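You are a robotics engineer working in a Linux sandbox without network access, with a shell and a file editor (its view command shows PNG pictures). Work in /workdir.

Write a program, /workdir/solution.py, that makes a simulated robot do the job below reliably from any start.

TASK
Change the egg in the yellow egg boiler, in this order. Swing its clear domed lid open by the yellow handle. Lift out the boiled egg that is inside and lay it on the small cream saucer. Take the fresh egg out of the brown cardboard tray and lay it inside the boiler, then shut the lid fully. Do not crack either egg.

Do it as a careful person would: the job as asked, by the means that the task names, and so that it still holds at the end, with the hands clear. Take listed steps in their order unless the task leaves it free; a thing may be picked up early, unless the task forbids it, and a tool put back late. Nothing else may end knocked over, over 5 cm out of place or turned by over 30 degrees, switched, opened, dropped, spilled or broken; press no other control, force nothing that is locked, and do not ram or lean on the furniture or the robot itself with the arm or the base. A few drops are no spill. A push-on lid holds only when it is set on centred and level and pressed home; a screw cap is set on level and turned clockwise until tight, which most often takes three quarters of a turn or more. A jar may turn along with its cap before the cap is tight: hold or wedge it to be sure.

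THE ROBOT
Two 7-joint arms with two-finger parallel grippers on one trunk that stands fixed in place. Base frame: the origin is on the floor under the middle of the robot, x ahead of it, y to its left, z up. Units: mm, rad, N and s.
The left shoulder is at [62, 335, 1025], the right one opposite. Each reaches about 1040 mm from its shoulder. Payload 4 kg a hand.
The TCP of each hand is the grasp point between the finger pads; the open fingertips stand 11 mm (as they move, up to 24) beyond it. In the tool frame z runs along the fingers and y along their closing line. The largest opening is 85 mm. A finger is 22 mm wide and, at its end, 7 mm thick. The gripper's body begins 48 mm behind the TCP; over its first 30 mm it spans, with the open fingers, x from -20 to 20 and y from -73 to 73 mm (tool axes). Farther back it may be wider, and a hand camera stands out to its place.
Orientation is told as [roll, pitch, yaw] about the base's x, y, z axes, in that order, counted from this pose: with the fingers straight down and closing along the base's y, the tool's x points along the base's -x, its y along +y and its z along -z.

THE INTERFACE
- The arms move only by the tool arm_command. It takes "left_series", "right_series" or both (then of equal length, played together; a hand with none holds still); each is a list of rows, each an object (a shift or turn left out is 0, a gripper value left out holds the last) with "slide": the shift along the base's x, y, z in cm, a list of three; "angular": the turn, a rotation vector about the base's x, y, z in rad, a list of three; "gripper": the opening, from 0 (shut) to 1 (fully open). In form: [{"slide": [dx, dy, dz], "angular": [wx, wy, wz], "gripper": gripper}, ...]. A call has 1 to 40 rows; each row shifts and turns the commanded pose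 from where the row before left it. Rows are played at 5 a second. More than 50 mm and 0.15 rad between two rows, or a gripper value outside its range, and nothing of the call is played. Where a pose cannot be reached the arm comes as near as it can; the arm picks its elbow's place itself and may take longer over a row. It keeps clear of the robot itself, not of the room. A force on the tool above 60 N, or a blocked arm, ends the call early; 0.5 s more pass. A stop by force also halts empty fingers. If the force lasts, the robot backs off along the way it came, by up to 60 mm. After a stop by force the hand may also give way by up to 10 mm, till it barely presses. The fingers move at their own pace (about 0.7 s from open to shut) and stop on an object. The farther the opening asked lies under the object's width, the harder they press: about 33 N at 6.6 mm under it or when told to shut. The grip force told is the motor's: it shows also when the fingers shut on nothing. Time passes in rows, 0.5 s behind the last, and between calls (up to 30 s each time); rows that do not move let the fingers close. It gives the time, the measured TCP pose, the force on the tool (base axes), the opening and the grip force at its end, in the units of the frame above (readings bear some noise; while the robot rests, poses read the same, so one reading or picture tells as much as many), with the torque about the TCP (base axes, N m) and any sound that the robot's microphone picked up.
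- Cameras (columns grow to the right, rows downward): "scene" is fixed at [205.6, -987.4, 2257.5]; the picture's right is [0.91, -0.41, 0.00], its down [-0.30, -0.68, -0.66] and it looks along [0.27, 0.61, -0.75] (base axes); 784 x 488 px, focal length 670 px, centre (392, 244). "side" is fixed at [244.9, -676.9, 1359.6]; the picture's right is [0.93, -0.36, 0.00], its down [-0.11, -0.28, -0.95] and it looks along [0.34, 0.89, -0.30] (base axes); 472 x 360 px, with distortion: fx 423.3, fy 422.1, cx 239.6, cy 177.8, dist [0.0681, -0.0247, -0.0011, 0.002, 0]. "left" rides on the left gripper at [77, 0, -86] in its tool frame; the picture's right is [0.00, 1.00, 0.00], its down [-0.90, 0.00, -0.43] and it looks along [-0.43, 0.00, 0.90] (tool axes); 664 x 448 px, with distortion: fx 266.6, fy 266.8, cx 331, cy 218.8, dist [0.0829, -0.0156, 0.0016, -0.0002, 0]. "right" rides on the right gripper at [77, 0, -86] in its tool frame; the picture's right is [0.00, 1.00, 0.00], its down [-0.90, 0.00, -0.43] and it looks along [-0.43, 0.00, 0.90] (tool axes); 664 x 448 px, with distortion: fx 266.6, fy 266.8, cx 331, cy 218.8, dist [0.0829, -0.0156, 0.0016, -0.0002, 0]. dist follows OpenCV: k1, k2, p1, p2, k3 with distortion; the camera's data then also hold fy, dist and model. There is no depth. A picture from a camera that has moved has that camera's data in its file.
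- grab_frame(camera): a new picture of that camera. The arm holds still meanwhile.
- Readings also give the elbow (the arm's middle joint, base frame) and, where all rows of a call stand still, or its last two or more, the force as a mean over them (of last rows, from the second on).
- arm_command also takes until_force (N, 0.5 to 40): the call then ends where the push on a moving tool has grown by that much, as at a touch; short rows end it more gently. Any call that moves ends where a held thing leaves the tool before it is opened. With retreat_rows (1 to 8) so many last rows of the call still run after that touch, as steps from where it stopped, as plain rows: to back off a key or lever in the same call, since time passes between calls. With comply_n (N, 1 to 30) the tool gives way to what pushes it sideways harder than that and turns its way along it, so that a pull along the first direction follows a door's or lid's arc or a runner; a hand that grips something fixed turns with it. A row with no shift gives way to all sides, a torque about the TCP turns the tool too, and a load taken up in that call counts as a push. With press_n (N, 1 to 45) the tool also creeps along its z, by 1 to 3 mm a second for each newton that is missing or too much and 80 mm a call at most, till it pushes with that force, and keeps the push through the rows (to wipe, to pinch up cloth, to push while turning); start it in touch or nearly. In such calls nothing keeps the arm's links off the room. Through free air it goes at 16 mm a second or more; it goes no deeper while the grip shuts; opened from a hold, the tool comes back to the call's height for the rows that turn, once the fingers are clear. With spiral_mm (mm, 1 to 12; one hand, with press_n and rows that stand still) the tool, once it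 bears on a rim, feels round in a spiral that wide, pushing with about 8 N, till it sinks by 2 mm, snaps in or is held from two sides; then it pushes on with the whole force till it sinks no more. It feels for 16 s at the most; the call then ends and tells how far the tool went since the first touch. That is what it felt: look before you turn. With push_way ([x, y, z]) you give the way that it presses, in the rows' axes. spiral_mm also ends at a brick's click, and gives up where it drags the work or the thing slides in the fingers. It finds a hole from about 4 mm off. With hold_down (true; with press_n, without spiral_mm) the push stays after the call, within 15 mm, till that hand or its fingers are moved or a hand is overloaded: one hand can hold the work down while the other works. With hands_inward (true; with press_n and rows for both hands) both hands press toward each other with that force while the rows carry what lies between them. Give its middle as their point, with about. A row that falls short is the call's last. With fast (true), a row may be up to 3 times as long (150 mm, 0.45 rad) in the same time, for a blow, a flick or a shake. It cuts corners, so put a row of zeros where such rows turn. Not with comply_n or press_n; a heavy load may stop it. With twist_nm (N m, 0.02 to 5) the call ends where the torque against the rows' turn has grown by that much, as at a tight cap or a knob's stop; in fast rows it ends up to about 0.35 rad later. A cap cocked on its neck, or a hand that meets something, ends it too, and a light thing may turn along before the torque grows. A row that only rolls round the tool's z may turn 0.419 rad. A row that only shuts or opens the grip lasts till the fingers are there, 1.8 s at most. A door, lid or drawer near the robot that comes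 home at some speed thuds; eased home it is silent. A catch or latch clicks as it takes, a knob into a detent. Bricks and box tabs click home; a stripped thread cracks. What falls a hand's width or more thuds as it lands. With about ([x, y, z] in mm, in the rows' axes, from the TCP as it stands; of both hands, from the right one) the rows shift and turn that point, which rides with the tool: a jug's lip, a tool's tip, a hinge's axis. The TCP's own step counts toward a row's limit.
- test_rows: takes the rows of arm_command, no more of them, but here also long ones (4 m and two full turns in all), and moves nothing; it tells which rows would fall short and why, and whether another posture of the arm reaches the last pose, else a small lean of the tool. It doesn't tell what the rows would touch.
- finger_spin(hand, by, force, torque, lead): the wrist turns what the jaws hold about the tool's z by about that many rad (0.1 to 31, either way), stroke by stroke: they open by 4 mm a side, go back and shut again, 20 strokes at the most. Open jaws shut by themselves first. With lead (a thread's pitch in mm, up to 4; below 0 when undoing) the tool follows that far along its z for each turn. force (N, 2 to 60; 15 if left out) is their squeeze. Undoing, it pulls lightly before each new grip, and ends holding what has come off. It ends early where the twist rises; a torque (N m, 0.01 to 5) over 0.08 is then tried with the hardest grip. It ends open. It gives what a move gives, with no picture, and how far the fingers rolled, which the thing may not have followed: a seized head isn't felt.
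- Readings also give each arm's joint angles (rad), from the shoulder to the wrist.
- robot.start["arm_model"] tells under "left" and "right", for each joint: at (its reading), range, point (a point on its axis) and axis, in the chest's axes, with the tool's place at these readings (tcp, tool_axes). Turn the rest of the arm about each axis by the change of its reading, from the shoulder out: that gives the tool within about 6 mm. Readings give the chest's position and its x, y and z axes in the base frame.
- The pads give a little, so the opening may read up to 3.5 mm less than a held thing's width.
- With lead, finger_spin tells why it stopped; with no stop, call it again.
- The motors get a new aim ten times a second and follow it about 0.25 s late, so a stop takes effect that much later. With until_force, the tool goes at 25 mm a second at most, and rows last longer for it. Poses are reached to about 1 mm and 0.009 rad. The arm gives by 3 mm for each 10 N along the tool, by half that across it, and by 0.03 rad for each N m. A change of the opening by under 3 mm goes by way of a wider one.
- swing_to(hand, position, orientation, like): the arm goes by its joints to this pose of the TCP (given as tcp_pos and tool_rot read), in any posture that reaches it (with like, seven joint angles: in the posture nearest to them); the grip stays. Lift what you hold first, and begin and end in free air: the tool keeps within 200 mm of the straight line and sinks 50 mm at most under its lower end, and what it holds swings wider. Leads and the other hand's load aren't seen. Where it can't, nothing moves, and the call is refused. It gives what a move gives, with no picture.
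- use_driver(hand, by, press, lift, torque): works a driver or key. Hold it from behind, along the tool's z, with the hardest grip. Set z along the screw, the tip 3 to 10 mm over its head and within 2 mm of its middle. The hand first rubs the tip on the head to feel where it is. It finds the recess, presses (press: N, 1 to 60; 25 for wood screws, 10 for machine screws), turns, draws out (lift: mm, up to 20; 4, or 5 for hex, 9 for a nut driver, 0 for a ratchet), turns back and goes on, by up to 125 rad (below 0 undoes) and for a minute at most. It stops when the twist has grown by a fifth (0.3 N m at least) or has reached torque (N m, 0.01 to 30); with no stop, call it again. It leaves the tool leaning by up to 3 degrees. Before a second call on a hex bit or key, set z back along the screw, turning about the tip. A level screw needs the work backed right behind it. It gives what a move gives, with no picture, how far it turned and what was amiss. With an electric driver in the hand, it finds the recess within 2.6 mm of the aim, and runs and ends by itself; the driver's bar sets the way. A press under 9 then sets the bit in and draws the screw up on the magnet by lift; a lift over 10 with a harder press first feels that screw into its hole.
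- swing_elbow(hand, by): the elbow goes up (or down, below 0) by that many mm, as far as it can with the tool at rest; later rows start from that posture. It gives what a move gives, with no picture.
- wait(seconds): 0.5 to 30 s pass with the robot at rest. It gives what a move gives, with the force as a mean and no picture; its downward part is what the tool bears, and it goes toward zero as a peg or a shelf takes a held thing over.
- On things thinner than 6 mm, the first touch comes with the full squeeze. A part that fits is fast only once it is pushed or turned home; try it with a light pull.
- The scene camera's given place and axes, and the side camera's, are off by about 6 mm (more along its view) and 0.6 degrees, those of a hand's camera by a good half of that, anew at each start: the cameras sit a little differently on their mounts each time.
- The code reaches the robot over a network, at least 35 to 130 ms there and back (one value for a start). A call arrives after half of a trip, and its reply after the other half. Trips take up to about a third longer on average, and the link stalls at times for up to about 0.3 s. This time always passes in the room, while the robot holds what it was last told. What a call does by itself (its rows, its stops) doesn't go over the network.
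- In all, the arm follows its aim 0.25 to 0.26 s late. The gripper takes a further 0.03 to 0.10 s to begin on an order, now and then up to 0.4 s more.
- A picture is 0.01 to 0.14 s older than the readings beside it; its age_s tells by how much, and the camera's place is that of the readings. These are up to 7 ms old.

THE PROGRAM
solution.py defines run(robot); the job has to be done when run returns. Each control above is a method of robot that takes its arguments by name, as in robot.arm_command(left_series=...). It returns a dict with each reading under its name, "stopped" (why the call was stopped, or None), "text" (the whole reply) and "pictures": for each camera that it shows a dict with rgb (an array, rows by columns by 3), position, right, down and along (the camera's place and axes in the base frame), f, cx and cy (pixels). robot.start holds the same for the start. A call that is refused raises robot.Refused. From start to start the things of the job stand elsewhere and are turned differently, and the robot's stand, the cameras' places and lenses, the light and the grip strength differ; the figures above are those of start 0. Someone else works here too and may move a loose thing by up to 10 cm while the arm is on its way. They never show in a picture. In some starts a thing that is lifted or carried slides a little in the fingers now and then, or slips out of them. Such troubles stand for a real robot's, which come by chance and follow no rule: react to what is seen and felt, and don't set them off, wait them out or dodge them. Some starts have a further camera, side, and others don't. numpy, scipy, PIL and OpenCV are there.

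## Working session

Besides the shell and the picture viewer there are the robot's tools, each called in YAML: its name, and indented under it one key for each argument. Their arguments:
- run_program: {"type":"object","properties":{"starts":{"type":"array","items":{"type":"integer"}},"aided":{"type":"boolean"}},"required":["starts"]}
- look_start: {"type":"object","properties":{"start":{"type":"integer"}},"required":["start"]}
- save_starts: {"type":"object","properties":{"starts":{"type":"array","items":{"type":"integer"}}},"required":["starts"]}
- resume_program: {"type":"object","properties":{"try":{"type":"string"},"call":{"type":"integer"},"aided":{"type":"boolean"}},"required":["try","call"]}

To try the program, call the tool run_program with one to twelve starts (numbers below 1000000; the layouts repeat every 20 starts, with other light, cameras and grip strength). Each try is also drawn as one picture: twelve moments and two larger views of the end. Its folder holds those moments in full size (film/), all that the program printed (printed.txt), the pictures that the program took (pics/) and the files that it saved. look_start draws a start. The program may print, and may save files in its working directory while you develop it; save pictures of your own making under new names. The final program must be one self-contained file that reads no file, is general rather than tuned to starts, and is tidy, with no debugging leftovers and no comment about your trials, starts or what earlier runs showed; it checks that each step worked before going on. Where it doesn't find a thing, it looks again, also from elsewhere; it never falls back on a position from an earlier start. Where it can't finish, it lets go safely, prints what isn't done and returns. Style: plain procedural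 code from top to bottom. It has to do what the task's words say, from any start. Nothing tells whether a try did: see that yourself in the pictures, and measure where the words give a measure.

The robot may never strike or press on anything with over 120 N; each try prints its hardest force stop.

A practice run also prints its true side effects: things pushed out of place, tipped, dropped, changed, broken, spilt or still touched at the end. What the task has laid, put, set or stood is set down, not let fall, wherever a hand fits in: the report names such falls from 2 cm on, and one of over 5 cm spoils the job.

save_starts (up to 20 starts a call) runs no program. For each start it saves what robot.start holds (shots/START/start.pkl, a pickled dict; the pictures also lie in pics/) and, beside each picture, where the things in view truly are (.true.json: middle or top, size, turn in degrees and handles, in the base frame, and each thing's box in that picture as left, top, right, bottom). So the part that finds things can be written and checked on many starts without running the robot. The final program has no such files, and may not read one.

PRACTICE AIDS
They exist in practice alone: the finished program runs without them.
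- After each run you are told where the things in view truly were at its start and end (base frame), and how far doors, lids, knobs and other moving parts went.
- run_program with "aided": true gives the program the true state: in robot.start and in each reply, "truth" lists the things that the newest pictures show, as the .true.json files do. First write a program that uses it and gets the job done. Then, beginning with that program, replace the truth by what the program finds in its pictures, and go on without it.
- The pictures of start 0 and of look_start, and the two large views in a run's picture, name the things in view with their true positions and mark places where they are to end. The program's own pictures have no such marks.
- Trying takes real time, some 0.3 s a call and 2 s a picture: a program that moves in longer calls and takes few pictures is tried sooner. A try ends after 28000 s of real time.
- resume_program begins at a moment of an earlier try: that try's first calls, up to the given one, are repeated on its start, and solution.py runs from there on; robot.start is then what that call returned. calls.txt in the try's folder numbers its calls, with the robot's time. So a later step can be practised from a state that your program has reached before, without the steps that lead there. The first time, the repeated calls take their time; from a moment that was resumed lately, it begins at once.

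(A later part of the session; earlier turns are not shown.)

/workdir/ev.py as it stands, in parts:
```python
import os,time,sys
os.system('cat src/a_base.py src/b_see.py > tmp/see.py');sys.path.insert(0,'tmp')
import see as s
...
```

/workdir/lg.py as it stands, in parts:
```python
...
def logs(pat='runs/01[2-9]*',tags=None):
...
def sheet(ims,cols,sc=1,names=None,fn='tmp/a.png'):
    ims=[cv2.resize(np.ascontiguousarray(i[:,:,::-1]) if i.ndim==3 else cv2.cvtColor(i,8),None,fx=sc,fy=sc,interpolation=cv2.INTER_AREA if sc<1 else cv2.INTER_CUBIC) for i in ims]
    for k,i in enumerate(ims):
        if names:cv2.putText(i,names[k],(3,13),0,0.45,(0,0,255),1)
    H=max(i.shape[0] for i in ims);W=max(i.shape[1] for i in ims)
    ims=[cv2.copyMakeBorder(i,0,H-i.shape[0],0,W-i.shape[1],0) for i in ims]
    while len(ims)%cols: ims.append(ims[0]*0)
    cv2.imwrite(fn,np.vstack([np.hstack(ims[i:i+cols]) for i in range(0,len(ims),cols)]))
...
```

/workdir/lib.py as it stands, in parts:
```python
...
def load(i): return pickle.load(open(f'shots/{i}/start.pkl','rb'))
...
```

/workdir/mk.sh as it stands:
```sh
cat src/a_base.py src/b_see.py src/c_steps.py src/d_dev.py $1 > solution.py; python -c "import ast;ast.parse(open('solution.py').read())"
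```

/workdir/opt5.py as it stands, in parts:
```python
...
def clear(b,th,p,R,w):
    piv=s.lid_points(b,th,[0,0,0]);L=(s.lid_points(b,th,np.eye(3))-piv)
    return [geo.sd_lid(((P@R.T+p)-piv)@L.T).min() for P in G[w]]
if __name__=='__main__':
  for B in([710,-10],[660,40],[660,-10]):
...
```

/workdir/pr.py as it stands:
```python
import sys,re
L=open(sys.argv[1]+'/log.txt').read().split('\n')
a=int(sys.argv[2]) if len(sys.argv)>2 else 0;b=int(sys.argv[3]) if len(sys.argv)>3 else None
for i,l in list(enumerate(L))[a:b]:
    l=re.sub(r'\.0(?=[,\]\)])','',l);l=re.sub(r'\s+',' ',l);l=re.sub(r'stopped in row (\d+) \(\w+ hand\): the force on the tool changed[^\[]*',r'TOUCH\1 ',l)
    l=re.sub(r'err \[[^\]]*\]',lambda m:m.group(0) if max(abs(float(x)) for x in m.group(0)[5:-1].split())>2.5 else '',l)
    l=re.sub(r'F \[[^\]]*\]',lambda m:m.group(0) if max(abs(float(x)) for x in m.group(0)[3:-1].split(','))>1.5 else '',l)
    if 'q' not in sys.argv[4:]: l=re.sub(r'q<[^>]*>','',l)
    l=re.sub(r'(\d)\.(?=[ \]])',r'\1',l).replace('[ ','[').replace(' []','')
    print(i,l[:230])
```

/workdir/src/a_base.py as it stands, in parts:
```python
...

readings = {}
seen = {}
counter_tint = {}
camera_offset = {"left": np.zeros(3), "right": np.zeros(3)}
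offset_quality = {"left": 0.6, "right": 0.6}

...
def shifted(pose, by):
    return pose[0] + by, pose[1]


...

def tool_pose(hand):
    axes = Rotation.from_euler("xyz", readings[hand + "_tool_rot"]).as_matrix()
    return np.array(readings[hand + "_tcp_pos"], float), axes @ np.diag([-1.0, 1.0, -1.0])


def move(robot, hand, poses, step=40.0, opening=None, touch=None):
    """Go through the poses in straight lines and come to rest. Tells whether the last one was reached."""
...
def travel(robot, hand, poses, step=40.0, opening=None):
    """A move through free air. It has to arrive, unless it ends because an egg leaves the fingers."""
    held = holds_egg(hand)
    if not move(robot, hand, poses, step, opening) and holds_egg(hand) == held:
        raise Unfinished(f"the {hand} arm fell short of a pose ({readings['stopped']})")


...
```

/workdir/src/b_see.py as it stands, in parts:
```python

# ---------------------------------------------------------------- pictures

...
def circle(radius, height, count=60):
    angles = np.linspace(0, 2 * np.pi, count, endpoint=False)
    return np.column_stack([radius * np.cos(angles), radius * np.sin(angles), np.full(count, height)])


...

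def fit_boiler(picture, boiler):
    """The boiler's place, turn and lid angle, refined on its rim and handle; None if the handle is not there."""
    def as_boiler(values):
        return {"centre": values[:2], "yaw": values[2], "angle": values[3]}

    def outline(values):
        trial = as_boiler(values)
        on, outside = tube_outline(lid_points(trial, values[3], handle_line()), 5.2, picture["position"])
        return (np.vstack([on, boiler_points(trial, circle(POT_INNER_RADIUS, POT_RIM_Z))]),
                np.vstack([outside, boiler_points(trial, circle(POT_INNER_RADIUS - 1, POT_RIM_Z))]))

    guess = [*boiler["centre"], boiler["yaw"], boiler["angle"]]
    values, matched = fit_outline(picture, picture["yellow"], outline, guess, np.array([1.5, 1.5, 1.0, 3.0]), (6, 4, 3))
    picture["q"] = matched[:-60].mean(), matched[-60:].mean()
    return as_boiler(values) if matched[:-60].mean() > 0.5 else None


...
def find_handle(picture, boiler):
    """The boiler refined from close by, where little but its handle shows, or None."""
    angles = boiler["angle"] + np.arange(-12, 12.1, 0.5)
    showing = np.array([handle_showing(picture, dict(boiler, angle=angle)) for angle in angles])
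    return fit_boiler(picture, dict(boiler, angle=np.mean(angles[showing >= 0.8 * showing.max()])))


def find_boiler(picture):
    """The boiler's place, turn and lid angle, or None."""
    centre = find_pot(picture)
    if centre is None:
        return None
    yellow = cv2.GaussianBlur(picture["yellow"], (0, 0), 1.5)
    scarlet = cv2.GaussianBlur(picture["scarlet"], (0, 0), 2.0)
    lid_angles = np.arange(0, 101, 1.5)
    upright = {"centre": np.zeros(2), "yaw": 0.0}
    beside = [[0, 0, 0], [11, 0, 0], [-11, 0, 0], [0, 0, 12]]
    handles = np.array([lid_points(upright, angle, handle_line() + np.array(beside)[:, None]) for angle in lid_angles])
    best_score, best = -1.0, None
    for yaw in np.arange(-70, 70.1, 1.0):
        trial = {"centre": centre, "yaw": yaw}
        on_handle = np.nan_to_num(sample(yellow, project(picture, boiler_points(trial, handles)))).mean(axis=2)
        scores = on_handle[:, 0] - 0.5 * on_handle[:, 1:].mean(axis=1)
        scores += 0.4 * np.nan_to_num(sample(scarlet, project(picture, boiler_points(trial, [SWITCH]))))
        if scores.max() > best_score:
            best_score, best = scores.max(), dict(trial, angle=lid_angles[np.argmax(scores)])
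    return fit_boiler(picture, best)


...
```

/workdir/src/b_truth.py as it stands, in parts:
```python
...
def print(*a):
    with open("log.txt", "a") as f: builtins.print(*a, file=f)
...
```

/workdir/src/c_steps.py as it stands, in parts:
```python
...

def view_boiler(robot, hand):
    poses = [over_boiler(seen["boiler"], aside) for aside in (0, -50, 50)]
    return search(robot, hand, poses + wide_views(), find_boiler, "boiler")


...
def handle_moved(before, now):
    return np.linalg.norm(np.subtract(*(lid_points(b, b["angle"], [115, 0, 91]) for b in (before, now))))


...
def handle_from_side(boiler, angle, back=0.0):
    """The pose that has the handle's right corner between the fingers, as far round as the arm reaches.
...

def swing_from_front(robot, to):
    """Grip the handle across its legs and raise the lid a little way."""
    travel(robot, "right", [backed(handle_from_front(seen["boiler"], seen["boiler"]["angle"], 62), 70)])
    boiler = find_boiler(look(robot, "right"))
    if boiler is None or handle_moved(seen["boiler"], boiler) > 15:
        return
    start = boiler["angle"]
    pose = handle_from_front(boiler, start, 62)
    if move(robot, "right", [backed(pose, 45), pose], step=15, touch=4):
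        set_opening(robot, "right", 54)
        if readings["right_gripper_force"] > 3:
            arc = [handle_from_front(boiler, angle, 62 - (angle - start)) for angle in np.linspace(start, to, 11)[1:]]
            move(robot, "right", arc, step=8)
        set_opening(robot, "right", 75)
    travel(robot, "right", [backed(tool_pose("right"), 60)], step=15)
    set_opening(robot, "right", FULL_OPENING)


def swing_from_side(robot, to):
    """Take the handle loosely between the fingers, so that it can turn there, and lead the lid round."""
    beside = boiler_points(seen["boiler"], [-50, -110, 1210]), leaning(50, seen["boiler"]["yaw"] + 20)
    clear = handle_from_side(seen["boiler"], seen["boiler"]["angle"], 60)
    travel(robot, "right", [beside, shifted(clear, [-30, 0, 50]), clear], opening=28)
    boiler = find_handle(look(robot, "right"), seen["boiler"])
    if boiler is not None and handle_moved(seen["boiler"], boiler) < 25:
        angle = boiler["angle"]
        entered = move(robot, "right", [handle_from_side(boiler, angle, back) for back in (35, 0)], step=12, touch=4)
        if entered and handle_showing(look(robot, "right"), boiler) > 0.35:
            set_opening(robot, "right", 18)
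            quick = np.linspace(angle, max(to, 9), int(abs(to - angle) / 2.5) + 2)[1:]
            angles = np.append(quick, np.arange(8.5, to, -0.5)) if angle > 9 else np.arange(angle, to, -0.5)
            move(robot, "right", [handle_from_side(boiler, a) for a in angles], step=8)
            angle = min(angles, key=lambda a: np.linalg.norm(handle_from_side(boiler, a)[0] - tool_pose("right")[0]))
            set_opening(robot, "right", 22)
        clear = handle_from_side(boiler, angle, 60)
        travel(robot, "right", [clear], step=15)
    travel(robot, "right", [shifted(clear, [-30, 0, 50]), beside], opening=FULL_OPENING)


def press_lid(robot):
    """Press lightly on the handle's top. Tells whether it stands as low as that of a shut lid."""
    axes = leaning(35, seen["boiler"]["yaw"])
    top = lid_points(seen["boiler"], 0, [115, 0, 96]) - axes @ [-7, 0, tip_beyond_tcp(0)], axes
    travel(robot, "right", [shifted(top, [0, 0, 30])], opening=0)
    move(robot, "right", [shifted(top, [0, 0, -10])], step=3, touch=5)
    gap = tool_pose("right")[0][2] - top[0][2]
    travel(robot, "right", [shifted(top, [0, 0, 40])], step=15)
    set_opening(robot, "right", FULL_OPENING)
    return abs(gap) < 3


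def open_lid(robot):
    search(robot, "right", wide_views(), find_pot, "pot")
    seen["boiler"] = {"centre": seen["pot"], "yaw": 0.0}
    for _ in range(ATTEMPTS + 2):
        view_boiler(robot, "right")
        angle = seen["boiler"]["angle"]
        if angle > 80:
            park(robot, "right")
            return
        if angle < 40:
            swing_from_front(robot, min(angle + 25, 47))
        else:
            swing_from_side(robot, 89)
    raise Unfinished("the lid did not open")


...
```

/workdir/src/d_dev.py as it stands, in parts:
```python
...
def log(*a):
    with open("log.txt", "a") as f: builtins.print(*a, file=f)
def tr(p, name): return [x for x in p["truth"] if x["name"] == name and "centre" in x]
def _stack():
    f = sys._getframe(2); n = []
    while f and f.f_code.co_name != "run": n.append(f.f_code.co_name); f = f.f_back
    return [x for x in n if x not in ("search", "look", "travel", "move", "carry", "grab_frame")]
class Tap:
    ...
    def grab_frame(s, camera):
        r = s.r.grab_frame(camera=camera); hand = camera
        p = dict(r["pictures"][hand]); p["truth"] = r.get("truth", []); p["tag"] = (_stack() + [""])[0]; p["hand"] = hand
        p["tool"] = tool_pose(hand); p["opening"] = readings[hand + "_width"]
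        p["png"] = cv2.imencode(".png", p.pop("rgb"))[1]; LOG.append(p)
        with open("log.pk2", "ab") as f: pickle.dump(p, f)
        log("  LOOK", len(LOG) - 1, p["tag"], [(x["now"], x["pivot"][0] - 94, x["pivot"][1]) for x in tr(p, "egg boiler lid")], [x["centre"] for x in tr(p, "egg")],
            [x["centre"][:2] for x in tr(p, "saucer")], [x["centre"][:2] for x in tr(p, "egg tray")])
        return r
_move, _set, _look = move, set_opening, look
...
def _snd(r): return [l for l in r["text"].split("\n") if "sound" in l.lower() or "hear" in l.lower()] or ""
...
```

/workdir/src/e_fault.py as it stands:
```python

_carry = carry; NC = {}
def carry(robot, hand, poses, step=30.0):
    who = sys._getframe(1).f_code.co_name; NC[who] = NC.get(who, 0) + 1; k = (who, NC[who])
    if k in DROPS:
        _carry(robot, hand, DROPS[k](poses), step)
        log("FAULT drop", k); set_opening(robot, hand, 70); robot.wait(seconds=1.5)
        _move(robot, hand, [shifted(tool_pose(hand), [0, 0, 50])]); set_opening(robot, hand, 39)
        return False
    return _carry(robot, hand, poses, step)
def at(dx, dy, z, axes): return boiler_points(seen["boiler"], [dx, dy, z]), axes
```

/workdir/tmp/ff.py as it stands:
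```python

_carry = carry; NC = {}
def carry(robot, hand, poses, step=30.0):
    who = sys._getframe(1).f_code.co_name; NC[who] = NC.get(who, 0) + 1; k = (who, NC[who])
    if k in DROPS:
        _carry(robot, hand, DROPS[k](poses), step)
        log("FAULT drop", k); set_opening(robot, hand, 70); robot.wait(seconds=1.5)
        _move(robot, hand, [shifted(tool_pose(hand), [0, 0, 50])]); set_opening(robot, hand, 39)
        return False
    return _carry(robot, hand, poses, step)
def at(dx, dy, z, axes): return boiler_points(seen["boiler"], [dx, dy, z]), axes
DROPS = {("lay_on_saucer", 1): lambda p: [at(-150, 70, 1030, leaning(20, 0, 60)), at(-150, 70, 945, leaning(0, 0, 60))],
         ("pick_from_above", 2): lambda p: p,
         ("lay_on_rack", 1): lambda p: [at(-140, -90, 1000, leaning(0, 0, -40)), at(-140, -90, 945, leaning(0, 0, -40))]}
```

```bash
cd /workdir; cat > hv.py <<'E'
import sys,numpy as np,cv2,lg
np.set_printoptions(precision=1,suppress=True,linewidth=200)
src=open('src/a_base.py').read()+open('src/b_see.py').read()+open('src/c_steps.py').read()
G={};exec(src,G)
class R:
    def __init__(s,p): s.p=p
    def grab_frame(s,camera): return {'pictures':{camera:s.p}}
def replay(run):
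    G['counter_tint'].clear();G['camera_offset'].update(left=np.zeros(3),right=np.zeros(3));G['offset_quality'].update(left=.6,right=.6)
    for p in lg.logs('runs/'+run):
        if p['hand']!='right' or p['tag'] not in('open_lid','view_boiler','swing_from_front','swing_from_side'): continue
        lg.img(p);G['readings']['right_width']=p['opening'];G['tool_pose']=lambda h:p['tool']
        yield p,G['look'](R(p),'right')
def truth(p):
    l=[x for x in p['truth'] if x['name']=='egg boiler lid']
    if not l: return None
    l=l[0];yaw=np.degrees(np.arctan2(-l['axis'][0],l['axis'][1]))
    return {'centre':np.array(l['pivot'][:2])-94*G['heading'](yaw)[:2],'yaw':yaw,'angle':l['now']}
def err(b,t):
    c=lambda b:G['lid_points'](b,b['angle'],[115,-23,87])
    o=G['lid_points'](t,t['angle'],np.zeros(3));A=G['lid_points'](t,t['angle'],np.eye(3))-o
    return A@(c(b)-c(t))
if __name__=='__main__':
  import glob,pickle
  out=[]
  for d in sorted(glob.glob('runs/01[3-689]*')+glob.glob('runs/02*')):
    run=d[5:];last=None;prev=None
    for p,pic in replay(run):
        t=truth(p)
        if p['tag']=='view_boiler': last=G['find_boiler'](pic)
        if p['tag']=='swing_from_side' and prev=='view_boiler' and last and t:
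            b=G['find_handle'](pic,last);out.append((run,p['i'],pic,last,t,p['rgb']))
            print(run,p['i'],t['angle'],t['centre'],'far',err(last,t),'near',err(b,t) if b else None,G['camera_offset']['right'])
        prev=p['tag']
  pickle.dump(out,open('tmp/handles.pkl','wb'))
E
python hv.py
```

```text
016_start21 4 46.8 [662.  -10.9] far [ 0.3 -0.2 -0.6] near [ 0.1 -2.4 -0.4] [-2.6  1.8 -4.8]
016_start21 20 88.8 [662. -10.] far [-4.5  0.8  6.2] near [ 0.2 -3.4 -1.1] [-2.6  1.8 -4.8]
018_start31 4 46.1 [612.   -9.9] far [ 0.1 -0.  -0.2] near [ 0.6 -1.  -0.6] [ 0.2 -1.   0.7]
018_start32 4 47.3 [659.  40.] far [ 0.1 -1.2 -0.5] near [-0.4 -0.5  0.5] [2.2 4.2 2.4]
019_start33 4 47.1 [662.  -60.9] far [ 0.2 -0.6 -0.5] near [ 0.   0.2 -0.2] [-0.1  1.  -1.1]
019_start34 4 46.1 [713. -10.] far [-0.9  0.2  0.7] near [ 0.5  2.1 -0.5] [-1.1  3.9  0.8]
020_start35 4 46.3 [662.   -8.9] far [ 0.6 -0.3 -1. ] near [ 0.6  0.2 -0.6] [ 3.3 -1.7 -5.4]
020_start35 21 88.7 [662.   -8.9] far [-4.4  0.2  6.2] near [ 0.5 -1.5 -2. ] [ 3.3 -1.7 -5.4]
020_start36 4 46.7 [711. -10.] far [ 0.7 -0.1 -0.9] near [ 0.7  0.5 -0.8] [-0.  -1.3  5.3]
020_start36 19 87.5 [711. -10.] far [-2.6  0.2  3.6] near [ 0.1  0.2 -3.1] [-0.  -1.3  5.3]
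020_start36 21 86.3 [711.   -8.9] far [-3.8  0.4  5.2] near [ 0.4 -0.5 -3. ] [-0.  -1.3  5.3]
020_start37 4 46.5 [662.   -8.8] far [ 0.1 -1.  -0.3] near [ 0.1 -1.  -0. ] [-3.5 -3.   2.9]
020_start37 19 89.1 [662.   -9.8] far [-2.7 -0.6  4.8] near [-4.5 15.4 -1.8] [-3.5 -3.   2.9]
020_start37 21 87.4 [662.   -7.8] far [-4.  -0.7  6.4] near [-4.  14.7 -1.8] [-3.5 -3.   2.9]
020_start38 4 46.7 [661.  -10.1] far [ 0.2 -1.6 -0.6] near [-0.7 -0.7  0.8] [-1.8  1.3  0. ]
020_start38 19 88.8 [661.  -10.1] far [-4.5 -2.7  6.8] near [ 0.4 -4.7 -0.1] [-1.8  1.3  0. ]
```

```bash
cd /workdir; cat > hv2.py <<'E'
from hv import *
import pickle
D=pickle.load(open('tmp/handles.pkl','rb'));ims=[]
for run,i,pic,last,t,rgb in D:
    if t['angle']<80 or (run[-2:],i) not in [('37',19),('36',19),('35',21),('38',19)]: continue
    b=G['find_handle'](pic,last)
    c=G['project'](pic,G['lid_points'](t,t['angle'],[115,0,80]));x0,y0=int(c[0])-80,int(c[1])-60
    im=cv2.resize(rgb[y0:y0+120,x0:x0+160],None,fx=4,fy=4,interpolation=cv2.INTER_CUBIC)
    for m,col in((t,(0,255,0)),(b,(255,0,0))):
        on,_=G['tube_outline'](G['lid_points'](m,m['angle'],G['handle_line']()),5.2,pic['position'])
        for u in G['project'](pic,on): cv2.circle(im,(int((u[0]-x0+.5)*4),int((u[1]-y0+.5)*4)),1,col,-1)
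    ims.append(im);print(run)
lg.sheet(ims,2)
E
python hv2.py
```

```text
020_start35
020_start36
020_start37
020_start38
```

View /workdir/tmp/a.png

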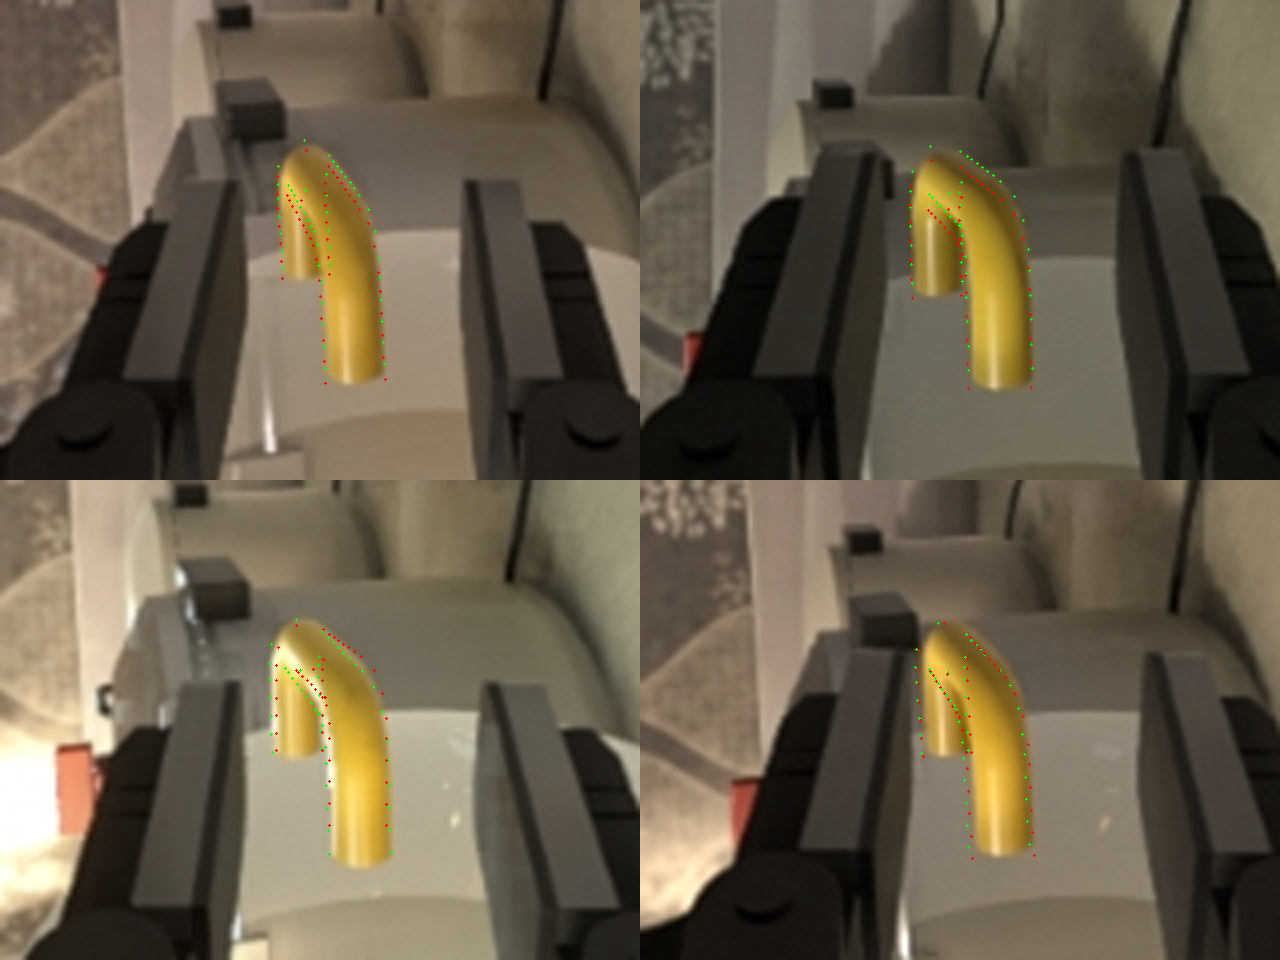

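```bash
cd /workdir; python - <<'E'
p='/workdir/src/b_see.py';s=open(p).read()
s=s.replace("def fit_boiler(picture, boiler):","def fit_boiler(picture, boiler, slack):")
s=s.replace("guess, np.array([1.5, 1.5, 1.0, 3.0]), (6, 4, 3))","guess, np.array(slack), (6, 4, 3))")
s=s.replace("    return fit_boiler(picture, best)\n","    return fit_boiler(picture, best, [1.5, 1.5, 1.0, 3.0])\n")
s=s.replace("    return fit_boiler(picture, dict(boiler, angle=np.mean(angles[showing >= 0.8 * showing.max()])))","    return fit_boiler(picture, dict(boiler, angle=np.mean(angles[showing >= 0.8 * showing.max()])), SL)")
open(p,'w').write(s)
E
cat > hv3.py <<'E'
from hv import *
import pickle
D=pickle.load(open('tmp/handles.pkl','rb'))
for run,i,pic,last,t,rgb in D:
    o=[]
    for SL in ([1.5,1.5,1,3],[1.5,.05,.05,3],[.3,.05,.05,3],[.05,.05,.05,3]):
        G['SL']=SL;b=G['find_handle'](pic,last);o.append('%-17s %.2f'%(err(b,t) if b else None,pic['q'][0]))
    print(run[-2:],'%5.1f'%t['angle'],'%-12s'%(last['centre']-t['centre']),*o)
E
python hv3.py
```

```text
21  46.8 [ 0.6 -1.2]  [ 0.1 -2.4 -0.4]  0.88 [-0.1 -0.2 -0.3]  0.83 [-0.  -0.2 -0.2]  0.83 [-0.  -0.2 -0.1]  0.85
21  88.8 [ 0.2 -1.6]  [ 0.2 -3.4 -1.1]  0.81 [-1.   0.8 -2.6]  0.81 [-0.2  0.7 -0.9]  0.83 [0.3 0.7 0.2]     0.75
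31  46.1 [ 0.6 -0.1]  [ 0.6 -1.  -0.6]  0.88 [ 0.5  0.  -0.5]  0.88 [ 0.5  0.  -0.5]  0.88 [ 0.5 -0.  -0.7]  0.88
32  47.3 [2.2 0. ]    [-0.4 -0.5  0.5]  0.81 [-0.3 -1.2  0.4]  0.81 [-0.3 -1.2  0.3]  0.81 [-0.4 -1.2  0.2]  0.85
33  47.1 [1.5 0.3]    [ 0.   0.2 -0.2]  0.81 [ 0.2 -0.6 -0.4]  0.81 [ 0.2 -0.6 -0.4]  0.81 [ 0.2 -0.6 -0.5]  0.83
34  46.1 [2.8 1.1]    [ 0.5  2.1 -0.5]  0.81 [ 0.9  0.2 -0.9]  0.81 [ 0.9  0.2 -1. ]  0.79 [ 0.7  0.3 -1.5]  0.77
35  46.3 [ 0.9 -0.1]  [ 0.6  0.2 -0.6]  0.90 [ 0.8 -0.3 -0.8]  0.90 [ 0.8 -0.3 -0.8]  0.90 [ 0.7 -0.3 -1.1]  0.90
35  88.7 [ 0.7 -0.1]  [ 0.5 -1.5 -2. ]  0.75 [ 0.3  0.2 -2.2]  0.81 [ 0.8  0.2 -0.9]  0.75 [ 1.   0.1 -0.6]  0.81
36  46.7 [ 0.2 -0.1]  [ 0.7  0.5 -0.8]  0.81 [ 0.9 -0.1 -0.9]  0.81 [ 0.9 -0.1 -0.9]  0.81 [ 0.8 -0.  -1.1]  0.81
36  87.5 [0.2 0.3]    [ 0.1  0.2 -3.1]  0.75 [ 0.   0.2 -3. ]  0.81 [ 0.4  0.2 -2.8]  0.77 [ 1.3  0.1 -1.5]  0.69
36  86.3 [ 0.5 -0. ]  [ 0.4 -0.5 -3. ]  0.73 [ 0.1  0.4 -3.1]  0.73 [ 0.6  0.3 -2.6]  0.77 [ 1.4  0.3 -1.4]  0.75
37  46.5 [1.5 0.1]    [ 0.1 -1.  -0. ]  0.81 [ 0.1 -1.  -0. ]  0.81 [ 0.1 -1.  -0.1]  0.81 [ 0.  -1.  -0.3]  0.83
37  89.1 [1.6 1.6]    [-4.5 15.4 -1.8]  0.73 [-0.1 -0.5 -0.4]  0.67 [-0.7 -0.5  2.2]  0.56 [-0.7 -0.5  2.3]  0.56
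37  87.4 [ 1.6 -0.1]  [-4.  14.7 -1.8]  0.71 [-0.5 -0.5 -0.6]  0.62 [ 0.3 -0.6  0.6]  0.58 [ 0.5 -0.7  0.8]  0.52
38  46.7 [ 2.1 -0.4]  [-0.7 -0.7  0.8]  0.88 [-0.5 -1.6  0.6]  0.88 [-0.5 -1.6  0.6]  0.88 [-0.6 -1.6  0.5]  0.90
38  88.8 [ 1.5 -0.4]  [ 0.4 -4.7 -0.1]  0.77 [-0.2 -2.6 -0.8]  0.81 [ 0.4 -2.6  0.5]  0.81 [ 0.4 -2.6  0.6]  0.81
```

```bash
cd /workdir; python - <<'E'
p='/workdir/src/b_see.py';s=open(p).read()
s=s.replace('''    """The boiler refined from close by, where little but its handle shows, or None."""''','''    """The lid's angle refined from close by, where little but the handle shows; gives the boiler or None."""''')
s=s.replace("    return fit_boiler(picture, dict(boiler, angle=np.mean(angles[showing >= 0.8 * showing.max()])), SL)",
"""    guess = dict(boiler, angle=np.mean(angles[showing >= 0.8 * showing.max()]))
    return fit_boiler(picture, guess, [0.1, 0.05, 0.05, 3.0])""")
s=s.replace("matched[:-60].mean() > 0.5 else None","matched[:-60].mean() > 0.4 else None")
open(p,'w').write(s)
E
cat > hv4.py <<'E'
from hv import *
import glob
for d in sorted(glob.glob('runs/01[6-9]*')+glob.glob('runs/02*')):
    run=d[5:];last=None;prev=None
    for p,pic in replay(run):
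        t=truth(p)
        if p['tag']=='view_boiler': last=G['find_boiler'](pic);q=pic['q']
        if p['tag']=='swing_from_side' and prev=='view_boiler' and last:
            b=G['find_handle'](pic,last)
            print(run,p['i'],'%.1f -> %.1f'%(last['angle'],b['angle']),err(b,t) if t else '','%.2f %.2f'%(q[0],pic['q'][0]))
        prev=p['tag']
E
python hv4.py
```

```text
016_start21 4 46.2 -> 46.4 [-0.  -0.2 -0.1] 0.98 0.85
016_start21 20 91.7 -> 88.6 [0.2 0.7 0.1] 1.00 0.77
017_start22 4 44.3 -> 45.1  0.96 0.83
017_start22 20 92.7 -> 88.5  1.00 0.83
017_start23 4 46.0 -> 46.1  0.98 0.83
017_start23 20 91.9 -> 87.9  0.98 0.75
017_start25 4 45.9 -> 46.0  0.98 0.83
017_start25 20 91.0 -> 88.9  1.00 0.75
017_start26 4 45.4 -> 46.1  0.98 0.81
017_start26 20 94.0 -> 89.6  1.00 0.75
017_start29 4 46.0 -> 45.7  1.00 0.85
017_start29 20 89.7 -> 88.5  1.00 0.79
017_start30 4 44.2 -> 45.3  0.98 0.81
017_start30 20 92.8 -> 88.7  1.00 0.81
018_start31 4 45.8 -> 45.7 [ 0.5 -0.  -0.7] 0.96 0.88
018_start32 4 46.4 -> 47.1 [-0.3 -1.2  0.3] 0.96 0.83
019_start33 4 46.4 -> 46.5 [ 0.2 -0.6 -0.5] 0.98 0.83
019_start34 4 45.6 -> 45.3 [ 0.8  0.3 -1.2] 1.00 0.79
020_start35 4 45.5 -> 45.9 [ 0.7 -0.3 -1. ] 0.98 0.90
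020_start35 21 91.5 -> 88.0 [ 1.   0.1 -0.6] 0.98 0.81
020_start36 4 46.2 -> 46.4 [ 0.8 -0.1 -1. ] 0.98 0.81
020_start36 19 89.2 -> 86.7 [ 1.3  0.1 -1.6] 1.00 0.71
020_start36 21 88.7 -> 85.4 [ 1.4  0.3 -1.5] 1.00 0.75
020_start37 4 45.9 -> 46.3 [ 0.1 -1.  -0.1] 1.00 0.81
020_start37 19 90.8 -> 89.6 [-0.7 -0.5  2.3] 0.92 0.56
020_start37 21 89.9 -> 87.1 [ 0.5 -0.7  0.8] 0.98 0.52
020_start38 4 45.8 -> 46.4 [-0.6 -1.6  0.5] 0.98 0.90
020_start38 19 91.6 -> 88.5 [ 0.4 -2.6  0.5] 1.00 0.81
```

```bash
cd /workdir; python pr.py runs/020_start38 120 140; tail -22 runs/020_start38/calls.txt | cut -c1-200; grep -c thud runs/017*/log.txt runs/020*/log.txt; grep -h thud runs/017*/log.txt runs/016*/log.txt| cut -c1-200
```

```text
120 r withdraw t164 [531 -8 1121]   w 56.0 0.1  
121 r park t168 [321 -342 1230]   w 85.1 0.0  
122 r parked t168 [321 -342 1230]  
123 r view_boiler t171 [546 -4 1164]   w 85.1 0.0  
124  LOOK 18 view_boiler [(88.8, 661, -11)] [[397, 278, 924], [662, -9, 981]] [[404, 277]] [[420, -130]]
125  find_pot [662.5 -10.5] [0.72, 1]
126  fit_boiler [662.5 -10.5] -1.3 91.6 [1, 1]
127  find_egg [662.3 -9.9 982 ] [0.5 9.2 -4 ] [1, 1]
128 r swing_from_side t176 [848 -107 1110]   w 28.6 0.1  
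129  LOOK 19 swing_from_side [(88.8, 661, -11)] [[397, 278, 924], [662, -9, 981]] [[404, 277]]
130  fit_boiler [662 -11] -1.8 88.6 [0.77, 0]
131 r swing_from_side t180 [843 -51 1100]   w 28.6 0.0  
132  LOOK 20 swing_from_side [(88.8, 661, -11)] [[397, 278, 924], [662, -9, 981]] [[404, 277]]
133 r open 18.0  w 18.3 0.1 
134 r swing_from_side t195 [635 -40 1070]   w 18.3 0.3  ['heard: thud']
135 r open 22.0  w 22.3 0.0 
136 r swing_from_side t198 [618 -93 1092]   w 22.3 0.1  
137 r swing_from_side t202 [611 -120 1210]   w 85.4 0.1  
138 r view_boiler t204 [546 -7 1165]   w 85.4 0.1  
139  LOOK 21 view_boiler [(0.1, 662, -9)] [[397, 278, 924], [662, -8, 981]] [[404, 277]] [[420, -130]]
89 167.9 s arm_command
90 171.1 s arm_command
91 171.2 s grab_frame
92 176.5 s arm_command
93 176.6 s grab_frame
94 180.1 s arm_command
95 180.2 s grab_frame
96 181.6 s arm_command
97 190.2 s arm_command
98 195.0 s arm_command
99 196.3 s arm_command
100 198.3 s arm_command
101 201.8 s arm_command
102 204.3 s arm_command
103 204.4 s grab_frame
104 206.4 s arm_command
105 209.7 s arm_command
106 211.3 s arm_command
107 213.3 s arm_command
108 215.0 s arm_command
109 215.1 s grab_frame
110 218.6 s arm_command
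runs/017_start22/log.txt:1
runs/017_start23/log.txt:0
runs/017_start25/log.txt:0
runs/017_start26/log.txt:0
runs/017_start29/log.txt:1
runs/017_start30/log.txt:1
runs/020_start35/log.txt:0
runs/020_start36/log.txt:0
runs/020_start37/log.txt:0
runs/020_start38/log.txt:1
r swing_from_side t191 [ 634.   11. 1071.] err [1.2 0.1 1.2] F [3.3, -0.8, 2.0] w 18.4 1.5 q<-0.1 0.6 -0.4 1.6 -1.3 0.8 2.1 elb [ 313. -364. 1363.] >  ['heard: thud']
r press_lid t205 [ 632.  -11. 1099.] err [-0.4 -0.8  8.9] F [-2.3, 0.3, 0.2] w 0.0 31.2 q<1.2 0.6 0.9 1.3 -0.2 0.9 -0.4 elb [ 160. -123. 1375.] > stopped in row 13 (right hand): the force on the tool 
r swing_from_side t189 [ 634.  -41. 1071.] err [ 0.4 -0.5  1.2] F [3.1, -1.7, 0.7] w 18.8 1.0 q<0.1 0.6 0.1 1.6 -1.5 1.2 2.1 elb [ 300. -306. 1371.] >  ['heard: thud']
```

```bash
cd /workdir; cat > tmp/x.py <<'E'

def run(robot):
    readings.update(robot.start)
    boiler={"centre":np.array([662,-11.]),"yaw":-1.8}
    angs=np.arange(60,-3,-.5)
    a0=min(angs,key=lambda a: np.linalg.norm(handle_from_side(boiler, a)[0] - tool_pose("right")[0]));print(a0)
    for a in [x for x in (40,30,25,20,15,12,9,7,5,4,3,2,1,0,-1,-2,-2.5,-3.5) if x<a0]:
        _move(robot,"right",[handle_from_side(boiler,b) for b in np.linspace(a0,a,max(2,int((a0-a)/(2.5 if a>8 else .5))+1))[1:]],8);a0=a
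        r=robot.grab_frame(camera="right")
        print(a,[x["now"] for x in tr(r,"egg boiler lid")],readings["right_force"],readings["right_width"],readings["right_gripper_force"],_snd(readings))
E
sh mk.sh tmp/x.py
```

```text
(no output)
```

resume_program:
  try: "020_start38"
  call: 96
  aided: true

```text
start 38: the program ran to its end; ended at 213 s after 36 calls; force stops 0; side effects: egg boiler lid is still touched; picture: runs/021_start38/film.png
truly, at the start (base frame, mm): egg boiler lid middle [683.0, -10.0, 1058.0], turned to 22.7 degrees (shut 0.0, open 100.0); egg middle [715.0, -8.0, 984.0], turned 85.0 degrees; saucer top [404.0, 277.0, 905.0], turned -43.0 degrees; egg middle [389.0, -92.0, 924.0], turned -20.0 degrees; egg boiler top [660.0, -10.0, 945.0], turned -90.0 degrees; egg tray middle [420.0, -130.0, 915.0], turned 90.0 degrees; saucer middle [404.0, 277.0, 911.0], turned -43.0 degrees; pressure cooker switch middle [513.0, 310.0, 935.0], turned to -0.0 degrees (shut 0.0, open 40.0); pressure cooker lid middle [659.0, 310.0, 1105.0], turned to -0.0 degrees (shut 0.0, open 98.0); egg boiler switch middle [549.0, -10.0, 915.0], turned to -0.0 degrees (shut 0.0, open 40.0); pressure cooker lock middle [690.0, 310.0, 1136.0], turned to 0.0 degrees (shut 0.0, open 90.0); milk jug middle [429.0, -380.0, 968.0], turned -180.0 degrees; frother jug middle [650.0, -268.0, 1000.0], turned -120.0 degrees; milk frother switch middle [569.0, -272.0, 915.0], turned to -0.0 degrees (shut 0.0, open 40.0); egg boiler middle [659.0, -10.0, 938.0], turned -90.0 degrees; pressure cooker middle [659.0, 310.0, 995.0], turned -90.0 degrees
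truly, at the end (base frame, mm): egg boiler lid middle [660.0, -10.0, 1025.0], turned to -0.0 degrees (shut 0.0, open 100.0); egg middle [397.0, 278.0, 924.0], turned -80.0 degrees; saucer top [404.0, 277.0, 905.0], turned -43.0 degrees; egg middle [661.0, -8.0, 981.0], turned -12.0 degrees; egg boiler top [660.0, -10.0, 945.0], turned -91.0 degrees; egg boiler middle [659.0, -10.0, 938.0], turned -91.0 degrees; egg boiler switch middle [550.0, -8.0, 915.0], turned to -0.0 degrees (shut 0.0, open 40.0); frother jug middle [650.0, -268.0, 1000.0], turned -120.0 degrees; milk frother middle [651.0, -250.0, 924.0], turned -90.0 degrees; egg boiler cord middle [868.0, -10.0, 938.0]; egg tray middle [420.0, -130.0, 915.0], turned 90.0 degrees; milk frother switch middle [569.0, -272.0, 915.0], turned to -0.0 degrees (shut 0.0, open 40.0); egg boiler plug middle [936.0, -10.0, 1070.0], turned -90.0 degrees; egg boiler socket switch middle [931.0, -10.0, 1106.0], turned to 40.0 degrees (shut 0.0, open 40.0); milk frother cord middle [859.0, -250.0, 936.0]; saucer middle [404.0, 277.0, 911.0], turned -43.0 degrees
truly, parts that move: egg boiler lid turns from 0 (shut) to 100 (open) degrees: 22.7 at the start, -0 to 88.8 on the way, -0 at the end; pressure cooker switch turns from 0 (shut) to 40 (open) degrees: -0 at the start, -0 to -0 on the way, -0 at the end; pressure cooker lid turns from 0 (shut) to 98 (open) degrees: -0 at the start, -0 to -0 on the way, -0 at the end; egg boiler switch turns from 0 (shut) to 40 (open) degrees: -0 at the start, -0 to -0 on the way, -0 at the end; pressure cooker lock turns from 0 (shut) to 90 (open) degrees: 0 at the start, 0 to 0 on the way, 0 at the end; milk frother switch turns from 0 (shut) to 40 (open) degrees: -0 at the start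, -0 to -0 on the way, -0 at the end; egg boiler socket switch turns from 0 (shut) to 40 (open) degrees: 40 at the start, 40 to 40 on the way, 40 at the end; coffee grinder switch turns from 0 (shut) to 40 (open) degrees: -0 at the start, -0 to -0 on the way, -0 at the end
60.0
40 [43.4] [0.2, -0.7, -1.3] 18.5 0.0 
30 [33.4] [0.9, -1.2, -1.4] 18.5 1.2 
25 [27.8] [0.6, -0.7, -1.7] 18.5 1.1 
20 [22.3] [1.3, -2.0, -0.8] 18.5 1.3 
15 [17.4] [0.2, -0.7, -0.6] 18.5 0.7 
12 [13.4] [1.6, 0.1, -0.5] 18.5 0.5 
9 [10.6] [0.0, 0.8, 0.0] 18.5 0.0 
7 [8.8] [-0.5, 0.3, -0.2] 18.5 0.2 
5 [6.5] [-0.1, 0.0, -0.7] 18.5 0.5 
4 [5.6] [0.1, 0.0, -1.6] 18.5 0.3 
3 [4.8] [-0.5, -0.3, 0.5] 18.5 0.0 
2 [3.9] [1.0, 0.0, 0.0] 18.5 0.5 
1 [2.8] [0.3, 0.3, -0.1] 18.5 0.0 
0 [1.3] [0.7, -0.4, -0.9] 18.5 0.5 
-1 [0.4] [0.5, -0.2, -0.1] 18.5 0.1 
-2 [-0.0] [1.6, -0.8, 1.1] 18.5 1.5 
-2.5 [-0.0] [2.7, -1.4, 1.8] 18.8 1.0 
-3.5 [-0.0] [2.7, -2.4, 1.7] 18.8 1.8
```

```bash
cd /workdir; python - <<'E'
p='/workdir/src/c_steps.py';s=open(p).read()
old=s[s.index("            quick = np.linspace"):s.index("            move(robot, \"right\", [handle_from_side(boiler, a) for a in angles], step=8)")]
s=s.replace(old,"""            brisk = np.linspace(angle, max(to, 5), int(abs(to - angle) / 2.5) + 2)[1:]
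            angles = np.append(brisk, np.arange(4.8, to, -0.2))
""")
s=s.replace('''    """Take the handle loosely between the fingers, so that it can turn there, and lead the lid round."""''',
'''    """Take the handle loosely, so that it can turn in the fingers, and lead the lid round; slowly when nearly shut."""''')
s=s.replace('''    travel(robot, "right", [shifted(top, [0, 0, 30])], opening=0)
    move(robot, "right", [shifted(top, [0, 0, -10])], step=3, touch=5)
''','''    travel(robot, "right", [shifted(top, [0, 0, 35])], opening=0)
    if move(robot, "right", [shifted(top, [0, 0, 6])], step=3, touch=5):
        move(robot, "right", [shifted(top, [0, 0, -8])], step=0.5, touch=5)
''')
open(p,'w').write(s)
E
cat >> src/e_fault.py <<'E'
NS = {}
def _shift(name):
    f = globals()[name]
    def g(p, *a, **k):
        v = f(p, *a, **k); who = [x for x in _stack() if x not in ("g", "egg_in_pot")][0]; key = (name, who); NS[key] = NS.get(key, 0) + 1
        d = SHIFTS.get(key + (NS[key],))
        if d is not None and v is not None:
            log("FAULT shift", key, d)
            if isinstance(v, dict): v["centre"] = v["centre"] + np.append(d, 0)[:len(v["centre"])]
            else: v = v + d
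        return v
    globals()[name] = g
for _n in ("find_pot", "find_saucer", "find_tray", "find_egg"): _shift(_n)
_mfe = pick_from_above
def pick_from_above(robot, hand, egg):
    d = SHIFTS.pop(("boiler", hand), None)
    if d is not None: log("FAULT boiler", d); seen["boiler"]["centre"] = seen["boiler"]["centre"] + d
    d = SHIFTS.pop(("egg", hand), None)
    if d is not None: log("FAULT egg", d); egg["centre"] = egg["centre"] + np.append(d, 0)
    return _mfe(robot, hand, egg)
E
cat > tmp/f.py <<'E'
DROPS = {}
_run = run
def run(robot):
    global SHIFTS
    k = int(round(tr(robot.start, "saucer")[0]["centre"][0] + tr(robot.start, "saucer")[0]["centre"][1])) % 4
    v = [np.array(x, float) for x in ([70, 70], [-70, 70], [-70, -70], [70, -70], [100, 0], [0, 100], [-100, 0], [0, -100])]
    SHIFTS = {("find_pot", "open_lid", 1): v[k], ("find_saucer", "move_boiled_egg", 1): v[[6, 1, 2, 5][k]], ("egg", "right"): v[(k + 1) % 4] * (1 if k % 2 else .5), ("boiler", "right"): v[4 + k]}
    log("SHIFTS", k)
    _run(robot)
E
cat src/e_fault.py tmp/f.py > tmp/ff.py; sh mk.sh tmp/ff.py
```

```text
(no output)
```

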